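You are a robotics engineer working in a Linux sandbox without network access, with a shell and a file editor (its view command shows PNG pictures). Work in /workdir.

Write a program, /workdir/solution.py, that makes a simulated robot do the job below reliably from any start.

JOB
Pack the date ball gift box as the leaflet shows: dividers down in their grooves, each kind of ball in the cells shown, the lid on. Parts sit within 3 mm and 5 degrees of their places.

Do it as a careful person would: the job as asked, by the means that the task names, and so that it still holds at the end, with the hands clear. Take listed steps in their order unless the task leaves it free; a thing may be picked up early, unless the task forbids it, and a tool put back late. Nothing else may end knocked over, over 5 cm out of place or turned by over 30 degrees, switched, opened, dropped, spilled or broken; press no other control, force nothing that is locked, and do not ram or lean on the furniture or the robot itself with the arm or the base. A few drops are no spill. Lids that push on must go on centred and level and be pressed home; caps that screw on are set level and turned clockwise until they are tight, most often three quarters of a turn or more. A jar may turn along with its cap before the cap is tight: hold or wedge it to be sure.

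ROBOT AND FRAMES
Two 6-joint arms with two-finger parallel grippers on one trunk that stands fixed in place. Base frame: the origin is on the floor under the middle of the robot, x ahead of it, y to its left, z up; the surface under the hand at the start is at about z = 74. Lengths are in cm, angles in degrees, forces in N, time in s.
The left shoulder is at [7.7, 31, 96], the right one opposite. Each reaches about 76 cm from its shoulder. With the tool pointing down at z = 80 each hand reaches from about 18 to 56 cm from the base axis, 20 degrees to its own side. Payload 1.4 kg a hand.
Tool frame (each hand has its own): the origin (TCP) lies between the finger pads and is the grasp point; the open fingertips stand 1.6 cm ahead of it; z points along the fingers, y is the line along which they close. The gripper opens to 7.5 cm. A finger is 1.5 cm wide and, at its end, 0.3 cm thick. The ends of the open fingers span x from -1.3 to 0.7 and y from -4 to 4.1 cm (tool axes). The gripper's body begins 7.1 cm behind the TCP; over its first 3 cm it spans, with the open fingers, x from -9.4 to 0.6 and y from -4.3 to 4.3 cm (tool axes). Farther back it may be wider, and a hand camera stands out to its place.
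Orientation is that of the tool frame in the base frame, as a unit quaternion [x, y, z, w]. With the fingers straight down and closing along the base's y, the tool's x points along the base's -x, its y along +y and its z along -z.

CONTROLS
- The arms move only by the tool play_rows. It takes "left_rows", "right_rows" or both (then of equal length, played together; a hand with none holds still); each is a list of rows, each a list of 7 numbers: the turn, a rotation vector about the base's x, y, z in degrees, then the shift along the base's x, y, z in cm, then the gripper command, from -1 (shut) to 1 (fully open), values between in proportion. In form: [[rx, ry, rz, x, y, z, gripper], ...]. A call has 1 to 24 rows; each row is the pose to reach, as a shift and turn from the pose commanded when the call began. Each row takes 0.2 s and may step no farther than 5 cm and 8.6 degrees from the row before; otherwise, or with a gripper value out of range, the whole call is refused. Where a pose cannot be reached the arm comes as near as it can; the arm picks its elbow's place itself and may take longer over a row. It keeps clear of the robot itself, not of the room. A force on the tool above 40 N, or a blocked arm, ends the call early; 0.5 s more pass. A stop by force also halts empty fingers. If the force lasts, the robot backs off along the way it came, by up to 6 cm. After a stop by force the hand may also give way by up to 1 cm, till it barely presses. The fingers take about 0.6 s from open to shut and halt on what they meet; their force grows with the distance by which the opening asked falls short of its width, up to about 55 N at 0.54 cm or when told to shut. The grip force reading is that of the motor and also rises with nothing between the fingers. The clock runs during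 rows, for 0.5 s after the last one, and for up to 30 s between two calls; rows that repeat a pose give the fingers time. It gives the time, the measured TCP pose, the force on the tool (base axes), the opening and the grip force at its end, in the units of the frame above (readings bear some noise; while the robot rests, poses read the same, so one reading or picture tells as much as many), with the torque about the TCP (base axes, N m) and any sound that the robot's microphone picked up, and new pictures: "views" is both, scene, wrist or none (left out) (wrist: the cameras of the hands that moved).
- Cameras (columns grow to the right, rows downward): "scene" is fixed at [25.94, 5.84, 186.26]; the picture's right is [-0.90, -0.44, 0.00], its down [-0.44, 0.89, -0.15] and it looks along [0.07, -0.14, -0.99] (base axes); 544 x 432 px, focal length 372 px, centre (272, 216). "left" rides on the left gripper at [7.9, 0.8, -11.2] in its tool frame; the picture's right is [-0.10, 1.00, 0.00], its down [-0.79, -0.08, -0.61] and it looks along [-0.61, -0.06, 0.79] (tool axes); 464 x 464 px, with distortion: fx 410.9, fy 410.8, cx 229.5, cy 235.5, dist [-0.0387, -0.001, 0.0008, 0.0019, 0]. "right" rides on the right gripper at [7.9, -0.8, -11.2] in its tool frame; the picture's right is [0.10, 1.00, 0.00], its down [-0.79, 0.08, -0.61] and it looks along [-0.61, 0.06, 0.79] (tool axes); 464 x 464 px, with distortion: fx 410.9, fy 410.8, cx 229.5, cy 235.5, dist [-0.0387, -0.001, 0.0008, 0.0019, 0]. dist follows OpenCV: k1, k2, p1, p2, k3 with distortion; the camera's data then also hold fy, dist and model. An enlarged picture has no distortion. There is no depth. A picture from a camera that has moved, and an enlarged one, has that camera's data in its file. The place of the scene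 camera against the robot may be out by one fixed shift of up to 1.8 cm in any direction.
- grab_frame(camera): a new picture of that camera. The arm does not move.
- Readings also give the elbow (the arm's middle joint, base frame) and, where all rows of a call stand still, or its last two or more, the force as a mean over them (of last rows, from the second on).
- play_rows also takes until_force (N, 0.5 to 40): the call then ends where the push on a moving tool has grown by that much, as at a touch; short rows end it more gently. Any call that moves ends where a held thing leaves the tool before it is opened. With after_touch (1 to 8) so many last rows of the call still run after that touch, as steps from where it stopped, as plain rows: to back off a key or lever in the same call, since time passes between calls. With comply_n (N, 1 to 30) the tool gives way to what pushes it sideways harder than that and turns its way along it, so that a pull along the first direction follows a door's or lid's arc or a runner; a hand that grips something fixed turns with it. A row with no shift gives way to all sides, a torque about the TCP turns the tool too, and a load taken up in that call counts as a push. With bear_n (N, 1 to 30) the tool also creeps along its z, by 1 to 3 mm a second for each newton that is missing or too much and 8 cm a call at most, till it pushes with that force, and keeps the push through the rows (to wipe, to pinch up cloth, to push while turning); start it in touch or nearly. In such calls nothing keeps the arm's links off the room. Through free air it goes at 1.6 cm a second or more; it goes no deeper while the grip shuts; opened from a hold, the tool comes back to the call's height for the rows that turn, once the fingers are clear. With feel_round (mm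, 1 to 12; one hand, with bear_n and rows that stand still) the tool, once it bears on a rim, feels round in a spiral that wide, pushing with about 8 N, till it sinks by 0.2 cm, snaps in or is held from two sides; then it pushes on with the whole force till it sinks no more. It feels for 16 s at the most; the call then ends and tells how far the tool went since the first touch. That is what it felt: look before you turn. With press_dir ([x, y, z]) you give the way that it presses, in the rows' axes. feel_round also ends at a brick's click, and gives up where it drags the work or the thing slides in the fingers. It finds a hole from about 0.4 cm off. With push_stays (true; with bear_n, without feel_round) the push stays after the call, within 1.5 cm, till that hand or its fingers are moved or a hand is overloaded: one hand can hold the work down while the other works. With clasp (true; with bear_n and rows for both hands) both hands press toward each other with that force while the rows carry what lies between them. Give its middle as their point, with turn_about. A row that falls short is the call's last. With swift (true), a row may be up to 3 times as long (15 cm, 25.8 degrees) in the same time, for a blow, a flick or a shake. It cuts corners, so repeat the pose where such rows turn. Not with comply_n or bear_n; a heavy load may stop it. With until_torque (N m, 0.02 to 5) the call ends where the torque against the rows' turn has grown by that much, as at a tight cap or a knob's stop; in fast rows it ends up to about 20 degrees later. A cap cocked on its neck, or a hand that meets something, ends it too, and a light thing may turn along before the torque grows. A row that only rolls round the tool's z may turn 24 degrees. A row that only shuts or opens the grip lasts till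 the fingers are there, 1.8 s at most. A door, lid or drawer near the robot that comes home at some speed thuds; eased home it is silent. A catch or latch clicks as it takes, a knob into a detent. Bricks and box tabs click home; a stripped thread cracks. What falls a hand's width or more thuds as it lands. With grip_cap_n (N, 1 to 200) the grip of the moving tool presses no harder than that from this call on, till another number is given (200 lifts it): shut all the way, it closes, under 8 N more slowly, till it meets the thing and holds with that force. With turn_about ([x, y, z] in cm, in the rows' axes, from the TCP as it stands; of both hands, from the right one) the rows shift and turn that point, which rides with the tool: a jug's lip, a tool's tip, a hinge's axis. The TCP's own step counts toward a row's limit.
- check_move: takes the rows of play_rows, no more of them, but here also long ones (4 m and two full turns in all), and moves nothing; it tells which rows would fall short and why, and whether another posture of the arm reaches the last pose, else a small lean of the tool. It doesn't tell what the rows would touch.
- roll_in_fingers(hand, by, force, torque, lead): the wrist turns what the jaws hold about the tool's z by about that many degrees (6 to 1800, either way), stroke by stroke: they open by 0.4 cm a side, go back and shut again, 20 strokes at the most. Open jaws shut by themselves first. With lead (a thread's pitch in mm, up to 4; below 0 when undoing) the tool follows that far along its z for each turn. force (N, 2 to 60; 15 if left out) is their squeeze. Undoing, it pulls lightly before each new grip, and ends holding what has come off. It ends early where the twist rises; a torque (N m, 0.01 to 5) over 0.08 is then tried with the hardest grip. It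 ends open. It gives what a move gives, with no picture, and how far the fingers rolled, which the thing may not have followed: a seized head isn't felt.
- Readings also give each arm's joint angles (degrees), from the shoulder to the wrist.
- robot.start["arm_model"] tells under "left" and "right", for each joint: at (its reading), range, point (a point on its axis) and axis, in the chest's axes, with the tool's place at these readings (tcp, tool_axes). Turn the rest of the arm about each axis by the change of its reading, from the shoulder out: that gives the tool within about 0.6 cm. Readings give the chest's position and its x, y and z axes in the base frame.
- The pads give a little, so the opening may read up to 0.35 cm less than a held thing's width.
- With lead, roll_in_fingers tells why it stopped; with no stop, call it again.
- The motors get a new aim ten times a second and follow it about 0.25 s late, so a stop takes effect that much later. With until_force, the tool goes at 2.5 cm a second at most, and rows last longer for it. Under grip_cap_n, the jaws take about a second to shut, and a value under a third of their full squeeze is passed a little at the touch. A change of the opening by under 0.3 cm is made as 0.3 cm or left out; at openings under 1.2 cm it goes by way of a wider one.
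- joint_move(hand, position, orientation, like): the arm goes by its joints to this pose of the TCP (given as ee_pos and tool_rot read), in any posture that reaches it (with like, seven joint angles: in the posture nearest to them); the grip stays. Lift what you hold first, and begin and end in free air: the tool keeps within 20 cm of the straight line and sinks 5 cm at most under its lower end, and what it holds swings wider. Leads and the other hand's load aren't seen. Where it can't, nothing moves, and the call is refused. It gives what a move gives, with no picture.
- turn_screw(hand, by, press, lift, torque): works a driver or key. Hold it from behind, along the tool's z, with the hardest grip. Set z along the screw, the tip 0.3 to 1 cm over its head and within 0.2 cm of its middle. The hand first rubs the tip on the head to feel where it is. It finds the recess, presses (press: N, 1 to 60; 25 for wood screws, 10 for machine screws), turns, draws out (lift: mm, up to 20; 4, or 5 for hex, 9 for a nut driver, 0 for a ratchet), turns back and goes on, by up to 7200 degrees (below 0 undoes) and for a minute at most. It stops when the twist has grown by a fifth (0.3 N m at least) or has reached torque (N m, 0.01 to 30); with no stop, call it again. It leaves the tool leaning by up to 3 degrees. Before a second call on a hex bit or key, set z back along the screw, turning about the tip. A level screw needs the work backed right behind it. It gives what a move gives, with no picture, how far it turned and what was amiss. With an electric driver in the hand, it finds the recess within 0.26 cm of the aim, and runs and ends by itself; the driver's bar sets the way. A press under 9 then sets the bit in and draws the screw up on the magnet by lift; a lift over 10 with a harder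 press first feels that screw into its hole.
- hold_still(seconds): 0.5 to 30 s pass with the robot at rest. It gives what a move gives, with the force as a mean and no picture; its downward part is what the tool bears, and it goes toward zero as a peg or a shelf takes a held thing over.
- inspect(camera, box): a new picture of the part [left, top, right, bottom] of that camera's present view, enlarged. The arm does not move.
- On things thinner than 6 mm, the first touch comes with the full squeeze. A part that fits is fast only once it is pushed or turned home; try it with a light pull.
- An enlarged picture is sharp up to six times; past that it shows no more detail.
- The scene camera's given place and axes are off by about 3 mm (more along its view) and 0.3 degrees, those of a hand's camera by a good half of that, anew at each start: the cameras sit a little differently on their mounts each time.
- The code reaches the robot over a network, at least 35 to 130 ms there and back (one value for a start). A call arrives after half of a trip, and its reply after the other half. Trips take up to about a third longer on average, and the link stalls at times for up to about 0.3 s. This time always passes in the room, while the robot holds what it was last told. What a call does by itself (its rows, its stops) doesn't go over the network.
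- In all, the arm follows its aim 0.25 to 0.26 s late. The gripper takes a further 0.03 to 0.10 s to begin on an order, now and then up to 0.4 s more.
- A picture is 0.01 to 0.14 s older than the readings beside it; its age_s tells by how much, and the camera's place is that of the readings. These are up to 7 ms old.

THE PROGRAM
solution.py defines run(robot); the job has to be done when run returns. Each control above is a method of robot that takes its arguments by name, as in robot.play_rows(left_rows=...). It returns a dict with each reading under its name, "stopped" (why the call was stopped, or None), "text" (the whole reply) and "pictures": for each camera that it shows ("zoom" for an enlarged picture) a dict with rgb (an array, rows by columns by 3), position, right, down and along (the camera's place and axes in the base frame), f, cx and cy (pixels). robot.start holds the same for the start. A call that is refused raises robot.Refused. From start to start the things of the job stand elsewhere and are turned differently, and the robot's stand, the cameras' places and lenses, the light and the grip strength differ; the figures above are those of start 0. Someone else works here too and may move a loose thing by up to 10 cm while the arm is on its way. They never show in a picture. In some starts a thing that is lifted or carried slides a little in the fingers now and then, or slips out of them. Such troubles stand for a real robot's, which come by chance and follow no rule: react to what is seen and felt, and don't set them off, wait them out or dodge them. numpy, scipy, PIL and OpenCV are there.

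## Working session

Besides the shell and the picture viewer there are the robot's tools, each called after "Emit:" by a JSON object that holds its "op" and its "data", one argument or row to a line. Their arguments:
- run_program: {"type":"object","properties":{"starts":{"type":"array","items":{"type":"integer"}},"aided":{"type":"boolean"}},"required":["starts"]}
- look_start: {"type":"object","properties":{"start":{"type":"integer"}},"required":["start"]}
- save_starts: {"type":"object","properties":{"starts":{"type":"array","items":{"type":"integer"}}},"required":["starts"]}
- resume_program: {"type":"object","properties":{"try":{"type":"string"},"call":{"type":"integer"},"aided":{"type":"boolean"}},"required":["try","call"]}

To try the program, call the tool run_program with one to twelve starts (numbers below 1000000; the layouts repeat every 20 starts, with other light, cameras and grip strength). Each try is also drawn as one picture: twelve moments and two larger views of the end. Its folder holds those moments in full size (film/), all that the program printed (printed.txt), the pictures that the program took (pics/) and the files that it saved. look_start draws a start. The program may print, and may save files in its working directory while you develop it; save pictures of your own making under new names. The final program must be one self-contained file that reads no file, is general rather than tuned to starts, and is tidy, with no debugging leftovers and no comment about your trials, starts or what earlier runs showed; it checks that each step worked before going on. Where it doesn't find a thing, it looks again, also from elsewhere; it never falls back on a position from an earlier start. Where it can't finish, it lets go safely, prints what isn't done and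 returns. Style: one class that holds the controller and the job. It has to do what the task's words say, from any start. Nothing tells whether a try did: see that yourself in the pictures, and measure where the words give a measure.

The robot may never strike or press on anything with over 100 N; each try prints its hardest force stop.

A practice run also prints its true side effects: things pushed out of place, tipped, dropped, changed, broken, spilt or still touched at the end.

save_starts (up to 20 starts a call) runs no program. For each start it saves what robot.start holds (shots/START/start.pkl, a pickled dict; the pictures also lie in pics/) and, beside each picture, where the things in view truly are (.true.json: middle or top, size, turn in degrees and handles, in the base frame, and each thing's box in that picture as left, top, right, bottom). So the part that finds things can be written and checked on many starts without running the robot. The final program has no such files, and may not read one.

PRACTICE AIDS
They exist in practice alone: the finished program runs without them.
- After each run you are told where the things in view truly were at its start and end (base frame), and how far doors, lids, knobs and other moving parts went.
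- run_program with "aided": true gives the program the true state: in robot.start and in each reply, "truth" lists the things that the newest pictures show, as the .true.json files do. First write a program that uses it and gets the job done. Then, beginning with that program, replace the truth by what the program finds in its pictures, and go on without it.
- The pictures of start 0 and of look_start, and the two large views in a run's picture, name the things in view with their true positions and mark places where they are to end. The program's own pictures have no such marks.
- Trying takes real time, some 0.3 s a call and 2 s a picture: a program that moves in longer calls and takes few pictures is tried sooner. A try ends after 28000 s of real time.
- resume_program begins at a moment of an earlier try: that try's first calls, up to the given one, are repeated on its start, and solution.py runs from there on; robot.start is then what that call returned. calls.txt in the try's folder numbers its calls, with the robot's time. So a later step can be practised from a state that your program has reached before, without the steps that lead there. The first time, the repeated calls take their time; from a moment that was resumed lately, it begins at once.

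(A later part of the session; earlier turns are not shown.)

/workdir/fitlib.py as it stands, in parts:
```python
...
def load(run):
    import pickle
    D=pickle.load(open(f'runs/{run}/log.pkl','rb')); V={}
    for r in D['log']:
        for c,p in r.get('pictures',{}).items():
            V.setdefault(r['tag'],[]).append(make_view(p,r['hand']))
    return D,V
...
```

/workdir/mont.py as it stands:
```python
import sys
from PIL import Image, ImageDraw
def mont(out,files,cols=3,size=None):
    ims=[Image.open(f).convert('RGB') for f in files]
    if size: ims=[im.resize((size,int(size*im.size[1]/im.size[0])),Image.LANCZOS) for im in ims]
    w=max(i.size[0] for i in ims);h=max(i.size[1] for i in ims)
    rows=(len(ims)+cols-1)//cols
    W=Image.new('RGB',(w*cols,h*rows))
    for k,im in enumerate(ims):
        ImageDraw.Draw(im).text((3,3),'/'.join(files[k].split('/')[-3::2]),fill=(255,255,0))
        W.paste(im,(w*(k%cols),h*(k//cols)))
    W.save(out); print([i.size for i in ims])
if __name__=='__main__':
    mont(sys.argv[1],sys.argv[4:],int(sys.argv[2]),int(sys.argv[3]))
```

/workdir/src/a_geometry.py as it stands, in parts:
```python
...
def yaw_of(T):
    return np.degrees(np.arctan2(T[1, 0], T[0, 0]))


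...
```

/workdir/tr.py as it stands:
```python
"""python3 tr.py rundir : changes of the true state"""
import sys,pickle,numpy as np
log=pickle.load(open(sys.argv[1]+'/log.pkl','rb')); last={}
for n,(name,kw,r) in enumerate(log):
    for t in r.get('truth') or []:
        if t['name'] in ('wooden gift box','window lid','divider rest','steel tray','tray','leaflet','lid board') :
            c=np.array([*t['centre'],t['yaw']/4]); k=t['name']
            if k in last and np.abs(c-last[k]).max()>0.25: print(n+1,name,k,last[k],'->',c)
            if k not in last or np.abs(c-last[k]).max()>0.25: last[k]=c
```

```bash
cd /workdir && python3 tr.py runs/026_start9; awk '/== checkpoint 67/,0' runs/026_start9/dev.txt | grep -E '^(enter|press|set_div|bear|==| !!)' | cut -c1-200 | head -70; awk '/== checkpoint 464/,0' runs/026_start9/dev.txt | cut -c1-220 | head -40
```

```text
== checkpoint 67
== set_divider 1
enter [0.17 0.08 0.35 0.17 0.05 0.07]
enter [0.19 0.09 0.41 0.18 0.06 0.07]
enter [-0.15 -0.06  0.06 -0.16 -0.04 -0.43]
enter [-0.24 -0.06  0.07 -0.25 -0.03 -0.39]
enter [0.13 0.12 0.41 0.12 0.12 0.08]
enter [-0.18 -0.01  0.07 -0.19 -0.03 -0.39]
enter [-0.14  0.02  0.07 -0.15  0.05 -0.32]
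enter [0.12 0.1  0.5  0.11 0.07 0.07]
enter [0.2  0.15 0.35 0.19 0.05 0.09]
enter [0.12 0.15 0.48 0.11 0.1  0.08]
enter [0.13 0.07 0.5  0.12 0.12 0.11]
enter [-0.08 -0.05 -0.38 -0.08 -0.03 -0.64]
press [-0.08 -0.05  1.77 -0.08 -0.03  1.51]
bear 2 [1.  1.4 1.6] [-0.07  0.16 -0.08  0.08 -0.02 -0.24]
bear 2 [ 1.3 -0.2  2.1] [ 0.12 -0.13  0.02  0.    0.03 -0.29]
bear 2 [-0.8  0.   5.4] [ 0.04 -0.24  0.    0.07  0.01  0.22]
press [-0.11 -0.07  0.29 -0.12 -0.04  0.04]
bear 5 [-2.3 -0.9  9.2] [ 0.09 -0.17 -0.04  0.04  0.    0.32]
press [-0.07 -0.06  0.24 -0.07 -0.04  0.04]
bear 8 [ 1.1  0.3 13. ] [ 0.11 -0.21 -0.13  0.03 -0.05  0.2 ]
press [-0.11 -0.06  0.01 -0.11 -0.01  0.06]
bear 0 [-1.7  0.   1.1] [ 0.08  0.18 -0.08  0.02 -0.01  0.09]
set_divider [-0.02 -0.09 -0.01 -0.02 -0.07  0.02]
== checkpoint 464
== set_divider 2
 !! 471 play_rows None ["right hand out of reach, approached as far as the arm can: row 9 (row 9: the arm would meet the robot's body; short by 0.3 cm and 0.0 degrees)"]
 !! 472 play_rows None ["right hand out of reach, approached as far as the arm can: row 6 (row 6: the arm would meet the robot's body; short by 1.7 cm and 1.0 degrees)"]
 !! 474 play_rows None ["right hand out of reach, approached as far as the arm can: row 2 (row 2: the arm would meet the robot's body; short by 2.3 cm and 1.0 degrees)"]
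 !! 475 play_rows None ["right hand out of reach, approached as far as the arm can: row 6 (row 6: the arm would meet the robot's body; short by 1.8 cm and 1.0 degrees)"]
== checkpoint 464
== set_divider 2
  r c465 dq[-48.34 -30.93  -2.21  21.67  -2.86 -56.33] err[ 0.31 -0.36 -0.02  0.25 -0.06  0.12] xyz[-0.02  0.17  0.13] sd 0.03 0.66
 fit111 c466 0.1s rac:71/0.73 sho:17/0.57 r=0.44[ 1.3   0.58 -1.44  0.23 -0.47  0.16]
 fit112 c466 0.1s rac:71/0.67 sho:15/0.43 r=0.42[ 6.25 -1.42 -2.52  1.25 -1.82 -1.11]
 fit113 c466 0.1s rac:69/0.71 sho:16/0.53 r=0.43[ 1.24  0.72  3.96 -0.23 -0.56  0.21]
 fit114 c466 0.1s rac:68/0.70 sho:15/0.50 r=0.42[ 1.28  0.7   0.36 -0.03 -0.63  0.22]
 fit115 c466 0.1s rac:74/0.76 sho:9/0.30 r=0.43[ 1.11  0.16 -3.33  1.12 -0.03 -0.07]
 fit116 c466 0.1s rac:64/0.63 sho:6/0.20 r=0.37[ 1.74 -0.17  0.08 -0.92 -0.26 -0.37]
  r c467 dq[-48.36 -27.31   9.14  17.87 -20.54 -46.99] err[ 0.33 -0.49  0.05 -0.09  0.1   0.5 ] xyz[0.03 0.07 0.06] sd 0.18 0.56
 fit117 c468 0.1s rac:106/0.80 sho:14/0.42 r=0.53[ 0.37  0.1  -2.86  0.43  0.46 -0.05]
 fit118 c468 0.1s rac:107/0.80 sho:15/0.45 r=0.53[ 0.28  0.14  3.44 -0.38 -0.57 -0.04]
 fit119 c468 0.1s rac:106/0.80 sho:13/0.39 r=0.53[ 0.35  0.09 -3.12  1.99  0.56 -0.05]
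  r c469 dq[  2.25  33.48 -29.82  -1.21   8.25   1.33] err[-0.03  0.39  0.16 -0.31 -0.1   0.2 ] xyz[ 0.05 -0.1  -0.22] sd 0.06 0.48
 fit120 c470 0.1s rac:78/0.77 sho:12/0.32 r=0.53[ 0.48  0.59 -0.44  0.79 -0.38 -0.2 ]
 fit121 c470 0.1s rac:44/0.42 sho:2/0.07 r=0.24[-0.68 -0.12 -0.41 -0.11  0.09  0.35]
 fit122 c470 0.1s rac:39/0.33 sho:2/0.09 r=0.18[-0.49  1.52  0.39  0.49  0.07  0.7 ]
 !! 471 play_rows None ["right hand out of reach, approached as far as the arm can: row 9 (row 9: the arm would meet the robot's body; short by 0.3 cm and 0.0 degrees)"]
  r c471 dq[ 73.02 -57.36  34.23   1.99  15.39  65.63] err[-40.4    6.38  -1.81   2.59 -15.51 -36.37] xyz[ 0.27 -2.94  0.38] sd 0.06 0.48
 !! 472 play_rows None ["right hand out of reach, approached as far as the arm can: row 6 (row 6: the arm would meet the robot's body; short by 1.7 cm and 1.0 degrees)"]
  r c472 dq[40.4  -6.38  1.81 -2.59 15.51 36.37] err[-8.2   3.47  0.58 -2.58 -3.32 -6.97] xyz[ 1.2  -0.63 -0.24] sd 0.06 0.48
 fit123 c473 0.1s rac:76/0.64 sho:8/0.18 r=0.35[-1.03 -1.31  0.51 -1.21  0.67  0.13]
 fit124 c473 0.1s rac:76/0.65 sho:8/0.18 r=0.36[-0.94 -1.38  0.61  0.37  0.59  0.1 ]
 fit125 c473 0.1s rac:19/0.19 sho:28/0.76 r=0.28[-1.04 -1.75  3.44 -1.11 -0.27 -0.41]
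 !! 474 play_rows None ["right hand out of reach, approached as far as the arm can: row 2 (row 2: the arm would meet the robot's body; short by 2.3 cm and 1.0 degrees)"]
  r c474 dq[-110.26   30.33    2.45    4.66  -19.43 -103.38] err[109.93 -30.28  -2.46  -4.36  19.21 103.01] xyz[10.   10.78  4.66] sd 0.06 0.48
 !! 475 play_rows None ["right hand out of reach, approached as far as the arm can: row 6 (row 6: the arm would meet the robot's body; short by 1.8 cm and 1.0 degrees)"]
  r c475 dq[-109.93   30.28    2.46    4.36  -19.21 -103.01] err[ 67.3  -27.48   0.15  -2.75   2.78  65.3 ] xyz[9.66 7.28 3.42] sd 0.06 0.48
 fit126 c476 0.1s rac:78/0.74 sho:10/0.28 r=0.46[-0.74 -0.75  0.45 -1.01  0.2   0.06]
 fit127 c476 0.1s rac:79/0.77 sho:12/0.32 r=0.44[-0.72 -0.76 -2.56  0.48  1.06  0.06]
 fit128 c476 0.1s rac:79/0.74 sho:10/0.28 r=0.46[-0.77 -0.73  3.48 -2.47 -0.61  0.07]
  r c477 dq[ 15.73  34.64 -25.07  -7.31  11.83  17.06] err[ 0.1   0.39  0.46  0.6  -0.69  0.43] xyz[-0.15  0.42 -0.37] sd 0.06 0.48
 fit129 c478 0.1s rac:83/0.78 sho:13/0.68 r=0.49[-0.13  0.48  0.25  0.59 -0.    0.34]
 fit130 c478 0.1s rac:83/0.78 sho:13/0.68 r=0.49[-0.09  0.43 -0.03  2.13  0.02  0.33]
 fit131 c478 0.1s rac:86/0.80 sho:13/0.68 r=0.52[-0.28  0.46  3.64 -0.56 -0.46  0.32]
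Traceback (most recent call last):
  File "solution.py", line 1456, in run
    exec(SCRIPT) if SCRIPT else P.pack()
                                ~~~~~~^^
  File "solution.py", line 1339, in pack
```

```bash
cd /workdir && awk '/== checkpoint 67/,/== checkpoint 464/' runs/026_start9/dev.txt | grep -vE '^ fit' | cut -c1-150 | sed -n 1,110p; python3 mont.py v/m.png 3 464 runs/026_start9/fit111.jpg runs/026_start9/fit117.jpg runs/026_start9/fit120.jpg
```

```text
== checkpoint 67
== set_divider 1
  r c68 dq[-65.5  -39.6   12.2   19.09  -2.17  16.88] err[ 0.32  0.08  0.16 -0.16  0.29 -0.03] xyz[ 0.02  0.03 -0.09] sd -0.26 0.69
  l c70 dq[-17.55  21.72 -21.    -2.62 -34.99 -52.85] err[-0.03  0.36 -0.24  0.1  -0.01  0.16] xyz[ 0.05 -0.05 -0.11] sd -0.04 0.73
  r c71 dq[ 17.18  28.73   7.06 -27.99   4.89  22.89] err[-0.25 -0.04 -0.   -0.44 -0.32 -0.28] xyz[ 0.19 -0.08 -0.02] sd -0.24 0.7
  r c73 dq[-0.29  6.23  2.28 -7.95 -0.38 -0.48] err[-0.19 -0.42  0.5  -0.07 -0.2  -0.36] xyz[-0.21 -0.01  0.05] sd -0.11 0.78
  r c76 dq[ 0.   -6.32 -2.95  9.27  0.    0.  ] err[ 0.16  0.11 -0.42  0.38  0.06  0.11] xyz[0.11 0.04 0.1 ] sd -0.14 0.81
  r c77 dq[31.83  0.31 -1.68  0.87 -1.33 34.67] err[ 0.43  0.06 -0.26  0.4  -0.16  0.42] xyz[-0.11  0.25  0.08] sd -0.16 0.79
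align 6.14 [-1.56 -0.61  0.47 -1.57 -0.6  -0.47]
  r c81 dq[ 0.    4.72  0.   -3.42  0.75  0.  ] err[ 0.04 -0.14  0.05 -0.3   0.25  0.  ] xyz[ 0.14 -0.    0.01] sd -0.11 0.82
align 1.2 [ 0.04 -0.07  0.14  0.03 -0.05 -0.14]
align 1.23 [ 0.02 -0.04  0.14  0.01 -0.02 -0.14]
  r c84 dq[ 0.   -0.23  0.    0.    0.   -0.29] err[ 0.06  0.15  0.02  0.11 -0.03  0.17] xyz[-0.1   0.01 -0.06] sd -0.16 0.85
  r c85 dq[0.   0.15 0.   0.   0.   0.33] err[-0.12  0.06  0.07 -0.06 -0.04  0.06] xyz[-0.02 -0.05 -0.05] sd -0.17 0.84
align 1.06 [-0.04 -0.04  0.15 -0.05 -0.08 -0.15]
align 1.01 [ 0.05  0.01  0.14  0.05 -0.03 -0.14]
  r c88 dq[0.   2.04 0.   0.   0.   0.  ] err[-0.17 -1.1  -0.25  0.16 -0.   -0.03] xyz[0.43 0.08 0.54] sd -0.17 0.84
  r c89 dq[0.  1.4 0.  0.  0.  0. ] err[-0.08 -1.22 -0.26  0.26 -0.01 -0.09] xyz[0.41 0.12 0.61] sd -0.17 0.84
  r c90 dq[0.   1.62 0.   0.   0.   0.  ] err[ 0.02 -1.41 -0.34  0.34  0.05 -0.02] xyz[0.47 0.18 0.71] sd -0.17 0.84
enter [0.17 0.08 0.35 0.17 0.05 0.07]
  r c93 dq[ 0.   -0.66  0.    0.    0.    0.  ] err[ 0.09 -0.31 -0.08  0.13  0.01  0.08] xyz[0.06 0.07 0.16] sd -0.07 0.78
align 1.31 [ 0.03  0.01  0.16  0.03  0.02 -0.16]
  r c96 dq[ 0.  -0.1  0.   0.   0.   0. ] err[ 0.01  0.09 -0.03  0.05 -0.04  0.  ] xyz[-0.02  0.01 -0.02] sd -0.1 0.8
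  r c97 dq[0.   0.21 0.   0.   0.   0.  ] err[-0.    0.33 -0.    0.04 -0.   -0.  ] xyz[-0.1  -0.04 -0.14] sd -0.19 0.73
align 0.82 [-0.    0.01  0.17 -0.01  0.02 -0.17]
  r c98 dq[ 0.   -0.65  0.    0.    0.    0.  ] err[-0.12  0.03 -0.    0.01  0.01 -0.  ] xyz[ 0.01 -0.06 -0.01] sd -0.2 0.74
  r c99 dq[0.   0.27 0.   0.   0.   0.  ] err[ 0.07  0.21  0.03 -0.03  0.03 -0.  ] xyz[-0.07 -0.   -0.1 ] sd -0.26 0.7
align 0.94 [ 0.01 -0.02  0.17  0.01 -0.02 -0.17]
align 1.02 [ 0.03  0.    0.17  0.03 -0.   -0.17]
  r c102 dq[0.   2.06 0.   0.   0.   0.  ] err[-0.   -1.25 -0.3   0.31  0.05 -0.01] xyz[0.41 0.15 0.63] sd -0.26 0.7
  r c103 dq[0.   1.55 0.   0.   0.   0.  ] err[ 0.01 -1.38 -0.25  0.27 -0.01  0.  ] xyz[0.42 0.17 0.68] sd -0.26 0.7
  r c104 dq[0.   1.78 0.   0.   0.   0.  ] err[ 0.11 -1.56 -0.26  0.23 -0.01 -0.  ] xyz[0.47 0.25 0.75] sd -0.26 0.7
enter [0.19 0.09 0.41 0.18 0.06 0.07]
  r c107 dq[ 0.   -0.59  0.    0.    0.    0.  ] err[-0.2  -0.49  0.08 -0.08  0.01 -0.03] xyz[ 0.15 -0.05  0.19] sd -0.11 0.6
align 1.37 [ 0.03 -0.01  0.21  0.02 -0.06 -0.21]
  r c110 dq[-0.21 -0.11  0.    0.    0.    0.29] err[-0.03 -0.1   0.04  0.02 -0.02 -0.11] xyz[-0.01 -0.02  0.04] sd -0.07 0.58
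  r c111 dq[ 0.33  0.4   0.    0.    0.   -0.39] err[ 0.09 -0.06  0.    0.04  0.05  0.07] xyz[-0.01  0.03  0.03] sd -0.06 0.59
align 1.22 [-0.06  0.    0.21 -0.07  0.01 -0.21]
  r c112 dq[ 0.22 -0.37  0.    0.    0.    0.  ] err[-0.08  0.32 -0.04  0.03 -0.06 -0.  ] xyz[-0.06 -0.04 -0.12] sd -0.15 0.65
  r c113 dq[-0.22  0.    0.    0.    0.    0.  ] err[-0.08  0.03  0.03  0.01  0.04  0.01] xyz[-0.01 -0.06 -0.02] sd -0.15 0.65
align 1.26 [-0.04 -0.05  0.22 -0.05 -0.08 -0.22]
  r c114 dq[-0.23 -0.36  0.    0.    0.    0.  ] err[ 0.11  0.26  0.    0.    0.02 -0.  ] xyz[-0.09  0.01 -0.12] sd -0.22 0.7
  r c115 dq[0.19 0.04 0.   0.   0.   0.  ] err[ 0.11  0.02 -0.01 -0.08 -0.01 -0.  ] xyz[ 0.01  0.06 -0.01] sd -0.22 0.7
align 1.29 [-0.04  0.03  0.21 -0.05  0.04 -0.21]
  r c116 dq[ 0.   -0.24  0.    0.   -0.43  0.  ] err[0.02 0.01 0.   0.02 0.01 0.  ] xyz[-0.01  0.   -0.  ] sd -0.22 0.71
  r c117 dq[0.   0.29 0.   0.   0.59 0.  ] err[-0.08  0.   -0.    0.   -0.04 -0.01] xyz[ 0.01 -0.02  0.  ] sd -0.21 0.71
align 1.23 [-0.02 -0.03  0.21 -0.03 -0.04 -0.21]
  r c118 dq[ 0.   0.   0.   0.   0.  -0.4] err[-0.07 -0.05  0.01 -0.02 -0.11 -0.19] xyz[ 0.01 -0.01  0.02] sd -0.21 0.71
  r c119 dq[0.   0.   0.   0.   0.   0.69] err[-0.04  0.   -0.02  0.08  0.03 -0.3 ] xyz[-0.01 -0.05  0.01] sd -0.2 0.71
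align 1.28 [-0.02 -0.08  0.21 -0.03 -0.07 -0.21]
  r c120 dq[-0.21  0.    0.    0.    0.   -0.29] err[ 0.06 -0.01  0.03 -0.06  0.07 -0.01] xyz[-0.    0.01 -0.01] sd -0.2 0.71
  r c121 dq[0.24 0.   0.   0.   0.   0.51] err[-0.08 -0.03  0.    0.02 -0.08 -0.12] xyz[ 0.01 -0.02  0.02] sd -0.2 0.71
align 1.31 [-0.03 -0.06  0.21 -0.04 -0.06 -0.21]
  r c122 dq[-0.23  0.    0.    0.    0.    0.  ] err[-0.01  0.04 -0.06  0.03  0.03  0.  ] xyz[ 0.02 -0.   -0.  ] sd -0.19 0.71
  r c123 dq[0.31 0.   0.   0.   0.   0.  ] err[ 0.03  0.02 -0.   -0.02 -0.02  0.11] xyz[-0.    0.03 -0.01] sd -0.19 0.71
align 1.29 [-0.03  0.    0.21 -0.04  0.   -0.21]
  r c124 dq[ 0.   -0.25  0.    0.    0.    0.  ] err[-0.11  0.17  0.01 -0.01  0.01 -0.  ] xyz[-0.02 -0.07 -0.08] sd -0.24 0.74
  r c125 dq[0.   0.13 0.   0.   0.   0.  ] err[ 0.03 -0.04  0.03 -0.07 -0.02  0.  ] xyz[0.01 0.02 0.01] sd -0.22 0.75
align 1.25 [ 0.01 -0.01  0.21 -0.   -0.03 -0.21]
  r c126 dq[ 0.   -0.25  0.    0.    0.    0.  ] err[-0.11  0.17 -0.02  0.04 -0.   -0.  ] xyz[-0.02 -0.07 -0.07] sd -0.27 0.78
  r c127 dq[0.   0.13 0.   0.   0.   0.  ] err[ 0.07 -0.06  0.03 -0.02  0.06  0.11] xyz[0.   0.02 0.02] sd -0.24 0.79
align 1.25 [ 0.02 -0.04  0.2   0.01 -0.08 -0.2 ]
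  r c128 dq[-0.17  0.    0.    0.    0.    0.37] err[-0.05 -0.06 -0.03  0.02 -0.09  0.12] xyz[0.03 0.03 0.04] sd -0.24 0.79
  r c129 dq[ 0.35  0.    0.    0.    0.   -0.62] err[-0.06  0.05  0.03 -0.01  0.01  0.22] xyz[-0.01 -0.02 -0.03] sd -0.23 0.79
align 1.27 [-0.01  0.02  0.21 -0.02 -0.03 -0.21]
  r c130 dq[0.   0.   0.   0.   0.   0.22] err[-0.06 -0.   -0.    0.    0.03  0.07] xyz[ 0.02 -0.03  0.  ] sd -0.23 0.79
  r c131 dq[ 0.    0.    0.    0.    0.   -0.57] err[-0.1  -0.09  0.04  0.01 -0.01  0.17] xyz[ 0.02 -0.03  0.03] sd -0.22 0.79
align 1.33 [ 0.01 -0.06  0.21  0.   -0.12 -0.21]
  r c132 dq[-0.13 -0.23  0.    0.    0.    0.39] err[-0.01 -0.36  0.02 -0.06 -0.03  0.02] xyz[0.1  0.04 0.15] sd -0.11 0.72
  r c133 dq[ 0.31  0.66  0.    0.    0.   -0.52] err[ 0.09 -0.22 -0.02  0.03  0.09  0.12] xyz[0.05 0.04 0.1 ] sd -0.04 0.77
align 1.48 [-0.03  0.01  0.2  -0.04  0.   -0.2 ]
  r c134 dq[ 0.   -0.06  0.    0.    0.    0.37] err[-0.16 -0.07  0.    0.03 -0.06 -0.19] xyz[ 0.03 -0.06  0.03] sd -0.02 0.75
  r c135 dq[ 0.    0.37  0.    0.    0.   -0.31] err[ 0.06 -0.21  0.09 -0.05  0.07  0.13] xyz[0.01 0.02 0.06] sd 0.04 0.79
align 1.39 [-0.04 -0.05  0.2  -0.05 -0.07 -0.2 ]
  r c136 dq[ 0.   -0.23  0.    0.    0.    0.  ] err[-0.13  0.17 -0.05  0.09 -0.09  0.09] xyz[-0.03 -0.04 -0.05] sd -0.01 0.83
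  r c137 dq[0.   0.13 0.   0.   0.   0.  ] err[ 0.12 -0.08  0.07 -0.06  0.09  0.01] xyz[-0.02  0.02  0.01] sd 0.02 0.84
align 1.39 [-0.06 -0.05  0.21 -0.07 -0.1  -0.21]
  r c138 dq[-0.22  0.    0.    0.    0.    0.38] err[ 0.01 -0.01  0.03  0.03 -0.09  0.02] xyz[-0.04  0.02  0.  ] sd 0.01 0.84
  r c139 dq[ 0.29  0.    0.    0.    0.   -0.52] err[-0.04 -0.05 -0.02  0.02  0.02 -0.39] xyz[ 0.03 -0.04  0.03] sd 0.01 0.84
align 1.45 [-0.11 -0.1   0.22 -0.12 -0.05 -0.22]
  r c140 dq[ 0.   -0.06  0.    0.44  0.   -0.23] err[-0.12  0.04  0.   -0.02  0.05 -0.07] xyz[ 0.03 -0.07 -0.02] sd 0.0 0.85
  r c141 dq[ 0.    0.26  0.   -0.68  0.    0.57] err[-0.06  0.36  0.01  0.11 -0.05  0.23] xyz[-0.13 -0.05 -0.15] sd -0.11 0.78
align 0.82 [-0.01 -0.07  0.2  -0.02 -0.14 -0.2 ]
align 0.99 [-0.08 -0.06  0.2  -0.09 -0.07 -0.2 ]
  r c144 dq[0.   2.03 0.   0.   0.   0.  ] err[ 0.05 -0.36 -0.21  0.21 -0.04 -0.08] xyz[0.14 0.09 0.22] sd -0.11 0.78
  r c145 dq[0.   0.66 0.   0.   0.   0.  ] err[-0.02 -0.59 -0.07  0.06  0.01  0.  ] xyz[0.19 0.06 0.27] sd -0.11 0.78
  r c146 dq[0.   0.99 0.   0.   0.   0.  ] err[ 0.1  -0.91 -0.08  0.03 -0.   -0.  ] xyz[0.27 0.16 0.41] sd -0.11 0.78
enter [-0.15 -0.06  0.06 -0.16 -0.04 -0.43]
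  r c149 dq[ 0.   -1.58  0.    0.    0.    0.  ] err[-0.02  0.04 -0.01  0.04  0.    0.14] xyz[-0.01 -0.01 -0.01] sd -0.12 0.79
align 1.03 [-0.08  0.03  0.23 -0.09  0.   -0.23]
  r c152 dq[ 0.   -0.59  0.    0.   -0.42  0.  ] err[-0.02  0.05 -0.03 -0.01  0.05  0.05] xyz[ 0.02 -0.01 -0.02] sd -0.13 0.8
  r c153 dq[0.   0.25 0.   0.   0.55 0.  ] err[-0.02 -0.11  0.08 -0.08 -0.05 -0.  ] xyz[0.   0.   0.02] sd -0.09 0.82
align 1.37 [-0.02 -0.01  0.21 -0.03 -0.05 -0.21]
  r c154 dq[ 0.   -0.19  0.    0.    0.    0.38] err[-0.02 -0.26 -0.07  0.09  0.02  0.32] xyz[0.09 0.04 0.14] sd -0.01 0.77
  r c155 dq[ 0.    0.56  0.    0.    0.   -0.82] err[ 0.02  0.18  0.03 -0.02 -0.02  0.22] xyz[-0.06  0.01 -0.09] sd -0.07 0.73
align 1.12 [-0.04 -0.    0.22 -0.05 -0.06 -0.22]
  r c156 dq[ 0.   -0.47  0.    0.    0.    0.28] err[-0.11  0.16 -0.03  0.07  0.01  0.11] xyz[-0.02 -0.06 -0.06] sd -0.11 0.76
  r c157 dq[ 0.    0.14  0.    0.    0.   -0.61] err[ 0.02  0.    0.1  -0.13 -0.01  0.12] xyz[-0.02  0.01 -0.04] sd -0.11 0.76
align 1.24 [-0.02 -0.05  0.22 -0.02 -0.1  -0.22]
  r c158 dq[-0.18 -0.37  0.    0.    0.    0.37] err[-0.04  0.2  -0.    0.07  0.01  0.13] xyz[-0.06 -0.04 -0.08] sd -0.17 0.8
  r c159 dq[ 0.34  0.1   0.    0.    0.   -0.63] err[ 0.15 -0.07  0.08 -0.08 -0.    0.03] xyz[-0.04  0.06  0.  ] sd -0.15 0.81
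align 1.33 [-0.12  0.01  0.22 -0.13  0.02 -0.22]
  r c160 dq[ 0.   -0.36  0.    0.   -0.35 -0.32] err[ 0.   -0.28  0.05 -0.   -0.05 -0.18] xyz[0.03 0.01 0.11] sd -0.06 0.76
  r c161 dq[0.   0.58 0.   0.   0.65 0.68] err[ 0.03 -0.18  0.07 -0.02  0.03 -0.07] xyz[0.01 0.   0.06] sd -0.0 0.8
align 1.48 [-0.12 -0.08  0.21 -0.13 -0.08 -0.21]
  r c162 dq[ 0.   -0.03  0.    0.41  0.    0.  ] err[-0.13 -0.11 -0.   -0.08 -0.08 -0.01] xyz[ 0.08 -0.01  0.04] sd 0.03 0.77
  r c163 dq[ 0.    0.41  0.   -0.62  0.    0.  ] err[ 0.01  0.2   0.11  0.13 -0.01  0.  ] xyz[-0.18 -0.07 -0.1 ] sd -0.03 0.73
align 0.94 [-0.09 -0.09  0.2  -0.1  -0.11 -0.2 ]
  r c164 dq[-0.22 -0.58  0.    0.43  0.    0.  ] err[-0.06  0.08 -0.03  0.14 -0.01 -0.09] xyz[-0.05 -0.05 -0.01] sd -0.05 0.75
  r c165 dq[ 0.36  0.22  0.   -0.84  0.    0.  ] err[ 0.01  0.3   0.03  0.05  0.02 -0.01] xyz[-0.11 -0.05 -0.14] sd -0.14 0.69
[(464, 464), (464, 464), (464, 464)]
```

View /workdir/v/m.png

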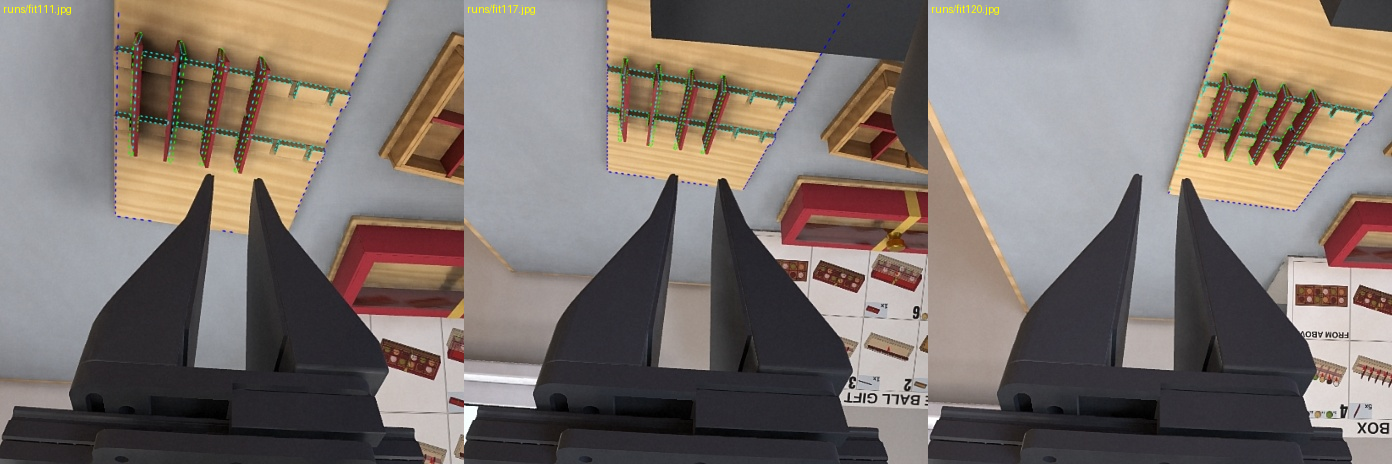

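```bash
cd /workdir && cat > an30.py <<'E'
from lib import *
log=pickle.load(open('runs/026_start9/log.pkl','rb')); last={}
for n,(name,kw,r) in enumerate(log):
    d=[(t['name'],t['centre'],t.get('yaw')) for t in r.get('truth') or [] if 'divider' in t['name']]
    if d and n in (15,16,17,18,19,20,68,69,70,71,72,73,74,75,465,467,469): print(n+1,d)
for n in (6,7,8,9,10,11,12,13,14,15,16,17,18,19,20,21,22,23,111):
    try: views,parts,reaches,a,k=pickle.load(open(f'runs/026_start9/fit{n:03d}.pkl','rb'))
    except: continue
    if parts[0].name=='rack': print(n,parts[0].local[:3,3],yaw_of(parts[0].local).round(1),[ (p.local[:2,3].round(2).tolist(),round(yaw_of(p.local),1),round(np.degrees(p.local[2,1]),1)) for p in parts[1:]])
E
python3 an30.py | cut -c1-600; grep -E '^ fit0(0|1|2)' runs/026_start9/dev.txt | cut -c1-150
```

```text
16 [('long divider', [33.9, -32.5, 76.3], -7.0), ('short divider', [33.5, -35.6, 76.3], -7.0), ('short divider', [33.1, -38.7, 76.3], -7.0), ('short divider', [32.8, -41.7, 76.3], -7.0), ('short divider', [32.4, -44.8, 76.3], -7.0), ('short divider', [32.1, -47.9, 76.3], -7.0)]
17 [('long divider', [33.9, -32.5, 76.3], -7.0), ('short divider', [33.5, -35.6, 76.3], -7.0), ('short divider', [33.1, -38.7, 76.3], -7.0), ('short divider', [32.8, -41.7, 76.3], -7.0), ('short divider', [32.4, -44.8, 76.3], -7.0), ('short divider', [32.1, -47.9, 76.3], -7.0)]
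18 [('long divider', [33.9, -32.5, 76.3], -7.0), ('short divider', [33.5, -35.6, 76.3], -7.0), ('short divider', [33.1, -38.7, 76.3], -7.0), ('short divider', [32.8, -41.7, 76.3], -7.0), ('short divider', [32.4, -44.8, 76.3], -7.0), ('short divider', [32.1, -47.9, 76.3], -7.0)]
19 [('long divider', [33.9, -32.5, 76.3], -7.0), ('short divider', [33.5, -35.6, 76.3], -7.0), ('short divider', [33.1, -38.7, 76.3], -7.0), ('short divider', [32.8, -41.7, 76.3], -7.0), ('short divider', [32.4, -44.8, 76.3], -7.0), ('short divider', [32.1, -47.9, 76.3], -7.0)]
20 [('long divider', [33.9, -32.5, 76.3], -7.0), ('short divider', [33.5, -35.6, 76.3], -7.0), ('short divider', [33.1, -38.7, 76.3], -7.0), ('short divider', [32.8, -41.7, 76.3], -7.0), ('short divider', [32.4, -44.8, 76.3], -7.0), ('short divider', [32.1, -47.9, 76.3], -7.0)]
21 [('long divider', [33.9, -32.5, 76.3], -7.0), ('short divider', [33.5, -35.6, 76.3], -7.0), ('short divider', [33.1, -38.7, 76.3], -7.0), ('short divider', [32.8, -41.7, 76.3], -7.0), ('short divider', [32.4, -44.8, 76.3], -7.0), ('short divider', [32.1, -47.9, 76.3], -7.0)]
69 [('long divider', [33.9, -9.7, 75.9], 81.0), ('short divider', [33.5, -35.4, 76.3], -7.0), ('short divider', [33.2, -38.5, 76.3], -7.0), ('short divider', [32.8, -41.6, 76.3], -7.0), ('short divider', [32.5, -44.5, 76.3], -7.0), ('short divider', [32.1, -47.8, 76.3], -7.0)]
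70 [('long divider', [33.9, -9.7, 75.9], 81.0), ('short divider', [33.5, -35.4, 76.3], -7.0), ('short divider', [33.2, -38.5, 76.3], -7.0), ('short divider', [32.8, -41.6, 76.3], -7.0), ('short divider', [32.5, -44.5, 76.3], -7.0), ('short divider', [32.1, -47.8, 76.3], -7.0)]
71 [('long divider', [33.9, -9.7, 75.9], 81.0), ('short divider', [33.5, -35.4, 76.3], -7.0), ('short divider', [33.2, -38.5, 76.3], -7.0), ('short divider', [32.8, -41.6, 76.3], -7.0), ('short divider', [32.5, -44.5, 76.3], -7.0), ('short divider', [32.1, -47.8, 76.3], -7.0)]
72 [('long divider', [33.9, -9.7, 75.9], 81.0), ('short divider', [33.5, -35.4, 76.3], -7.0), ('short divider', [33.2, -38.5, 76.3], -7.0), ('short divider', [32.8, -41.6, 76.3], -7.0), ('short divider', [32.5, -44.5, 76.3], -7.0), ('short divider', [32.1, -47.8, 76.3], -7.0)]
73 [('long divider', [33.9, -9.7, 75.9], 81.0), ('short divider', [33.5, -35.4, 76.3], -7.0), ('short divider', [33.2, -38.5, 76.3], -7.0), ('short divider', [32.8, -41.6, 76.3], -7.0), ('short divider', [32.5, -44.5, 76.3], -7.0), ('short divider', [32.1, -47.8, 76.3], -7.0)]
74 [('long divider', [33.9, -9.7, 75.9], 81.0), ('short divider', [33.5, -35.4, 76.3], -7.0), ('short divider', [33.2, -38.5, 76.3], -7.0), ('short divider', [32.8, -41.6, 76.3], -7.0), ('short divider', [32.5, -44.5, 76.3], -7.0), ('short divider', [32.1, -47.8, 76.3], -7.0)]
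75 [('long divider', [33.9, -9.7, 75.9], 81.0), ('short divider', [33.5, -35.3, 76.3], -6.0), ('short divider', [33.2, -38.1, 76.3], -7.0), ('short divider', [32.8, -41.1, 76.3], -7.0), ('short divider', [32.4, -44.5, 76.3], -7.0), ('short divider', [32.1, -47.3, 76.3], -7.0)]
76 [('long divider', [33.9, -9.7, 75.9], 81.0), ('short divider', [33.6, -35.3, 80.4], -6.0), ('short divider', [33.2, -38.1, 76.3], -7.0), ('short divider', [32.8, -41.1, 76.3], -7.0), ('short divider', [32.4, -44.5, 76.3], -7.0), ('short divider', [32.1, -47.3, 76.3], -7.0)]
466 [('long divider', [33.8, -9.7, 75.9], 80.0), ('short divider', [32.3, -18.8, 75.9], -10.0), ('short divider', [33.2, -38.1, 76.3], -7.0), ('short divider', [32.8, -41.1, 76.3], -7.0), ('short divider', [32.4, -44.5, 76.3], -7.0), ('short divider', [32.1, -47.3, 76.3], -7.0)]
468 [('long divider', [33.8, -9.7, 75.9], 80.0), ('short divider', [32.3, -18.8, 75.9], -10.0), ('short divider', [33.2, -38.1, 76.3], -7.0), ('short divider', [32.8, -41.1, 76.3], -7.0), ('short divider', [32.4, -44.5, 76.3], -7.0), ('short divider', [32.1, -47.3, 76.3], -7.0)]
470 [('long divider', [33.8, -9.7, 75.9], 80.0), ('short divider', [32.3, -18.8, 75.9], -10.0), ('short divider', [33.2, -38.1, 76.3], -7.0), ('short divider', [32.8, -41.1, 76.3], -7.0), ('short divider', [32.4, -44.5, 76.3], -7.0), ('short divider', [32.1, -47.3, 76.3], -7.0)]
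21 [ 31.98 -32.78  74.  ] -3.7 [([0.0, 0.0], np.float64(0.0), np.float64(0.0)), ([0.0, -3.09], np.float64(0.0), np.float64(0.0)), ([0.0, -6.18], np.float64(0.0), np.float64(0.0)), ([0.0, -9.27], np.float64(0.0), np.float64(0.0)), ([0.0, -12.36], np.float64(0.0), np.float64(0.0)), ([0.0, -15.45], np.float64(0.0), np.float64(0.0))]
22 [ 33.98 -32.78  74.  ] -3.7 [([0.0, 0.0], np.float64(0.0), np.float64(0.0)), ([0.0, -3.09], np.float64(0.0), np.float64(0.0)), ([0.0, -6.18], np.float64(0.0), np.float64(0.0)), ([0.0, -9.27], np.float64(0.0), np.float64(0.0)), ([0.0, -12.36], np.float64(0.0), np.float64(0.0)), ([0.0, -15.45], np.float64(0.0), np.float64(0.0))]
23 [ 29.98 -32.78  74.  ] -3.7 [([0.0, 0.0], np.float64(0.0), np.float64(0.0)), ([0.0, -3.09], np.float64(0.0), np.float64(0.0)), ([0.0, -6.18], np.float64(0.0), np.float64(0.0)), ([0.0, -9.27], np.float64(0.0), np.float64(0.0)), ([0.0, -12.36], np.float64(0.0), np.float64(0.0)), ([0.0, -15.45], np.float64(0.0), np.float64(0.0))]
111 [ 34.01 -32.49  74.  ] -7.5 [([0.04, -6.19], np.float64(0.2), np.float64(0.2)), ([0.05, -9.3], np.float64(0.2), np.float64(0.2)), ([0.11, -12.4], np.float64(0.2), np.float64(-9.5)), ([0.05, -15.39], np.float64(0.2), np.float64(1.0))]
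 fit001 c3 0.1s box:389/0.90 r=0.90[-1.42 -0.12  0.57 -0.    0.5  -0.34]
 fit002 c3 0.1s box:264/0.60 r=0.60[-1.15 -0.24  0.78  0.3   0.7  -0.4 ]
 fit003 c3 0.1s box:174/0.40 r=0.40[-1.56 -0.09  0.34  0.15  0.07 -0.33]
 fit004 c3 0.0s box:390/0.90 r=0.90[-0.09 -0.01 -0.05 -0.    0.05 -0.01]
 fit005 c5 0.1s box:388/0.87 r=0.87[ 0.11 -0.19  0.2  -0.07  0.04  0.14]
 fit006 c5 0.1s box:242/0.56 r=0.56[ 0.22 -0.18  0.29 -0.01  0.27  0.13]
 fit007 c5 0.1s box:203/0.46 r=0.46[ 0.27 -0.16  0.34 -0.22  0.46  0.15]
 fit008 c5 0.0s box:390/0.87 r=0.87[-0.02  0.02 -0.01  0.01  0.01  0.01]
 fit009 c7 0.0s lid:195/0.84 r=0.84[ 0.5   0.23  1.75 -0.24 -0.6   0.14]
 fit010 c7 0.0s lid:200/0.88 r=0.88[ 0.61  0.24  2.39 -0.22  0.77  0.15]
 fit011 c7 0.0s lid:195/0.84 r=0.84[ 0.4   0.18  4.7   1.36 -1.41  0.12]
 fit012 c7 0.0s lid:195/0.84 r=0.84[-0.04  0.   -0.    0.    0.02  0.  ]
 fit013 c9 0.0s lid:207/0.88 r=0.88[-0.36  0.06 -0.07 -0.04  0.12 -0.06]
 fit014 c9 0.0s lid:205/0.88 r=0.88[-0.32  0.06  0.22 -0.04  1.75 -0.05]
 fit015 c9 0.0s lid:112/0.46 r=0.46[-0.48  0.16 -0.23 -0.05 -0.57  0.  ]
 fit016 c9 0.0s lid:210/0.90 r=0.90[-0.01 -0.01 -0.   -0.    0.    0.  ]
 fit017 c15 0.1s box:379/0.86 l=0.86[ 3.47  0.91  0.5   0.51 -1.25 -0.34]
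 fit018 c15 0.0s box:249/0.55 l=0.55[ 3.22  0.86  0.39  0.52 -0.88 -0.34]
 fit019 c15 0.1s box:214/0.46 l=0.46[ 3.33  1.02  0.51  0.39 -0.55 -0.32]
 fit020 c15 0.0s box:381/0.86 l=0.86[ 0.14  0.05  0.05  0.01 -0.05  0.01]
 fit021 c17 0.1s rac:118/0.89 sho:30/0.97 r=0.91[ 1.53 -1.59  1.41 -1.02 -0.78 -0.07]
 fit022 c17 0.1s rac:118/0.89 sho:30/0.97 r=0.91[ 1.52 -1.61  1.19  0.55 -0.73 -0.07]
 fit023 c17 0.1s rac:99/0.76 sho:15/0.48 r=0.68[ 1.95  0.38  1.84 -1.29 -1.07  0.51]
 fit024 c17 0.0s rac:117/0.89 sho:29/0.94 r=0.92[-0.05  0.03 -0.02  0.01  0.04  0.02]
 fit025 c19 0.1s rac:102/0.88 sho:30/0.97 r=0.96[-1.1  -0.01 -0.19 -0.2   0.51  0.06]
 fit026 c19 0.1s rac:80/0.73 sho:13/0.43 r=0.65[-0.51  2.78  0.64 -0.41  0.21  0.32]
 fit027 c19 0.1s rac:71/0.57 sho:17/0.59 r=0.62[-1.19 -0.75 -0.69  0.92  0.18 -0.07]
 fit028 c19 0.0s rac:104/0.85 sho:31/0.97 r=0.94[-0.1  -0.01  0.   -0.02  0.03  0.02]
 fit029 c22 0.1s rac:46/0.94 sho:0/0.00 r=0.92[-1.13 -0.05 -0.09 -0.01 -0.02  0.21]
```

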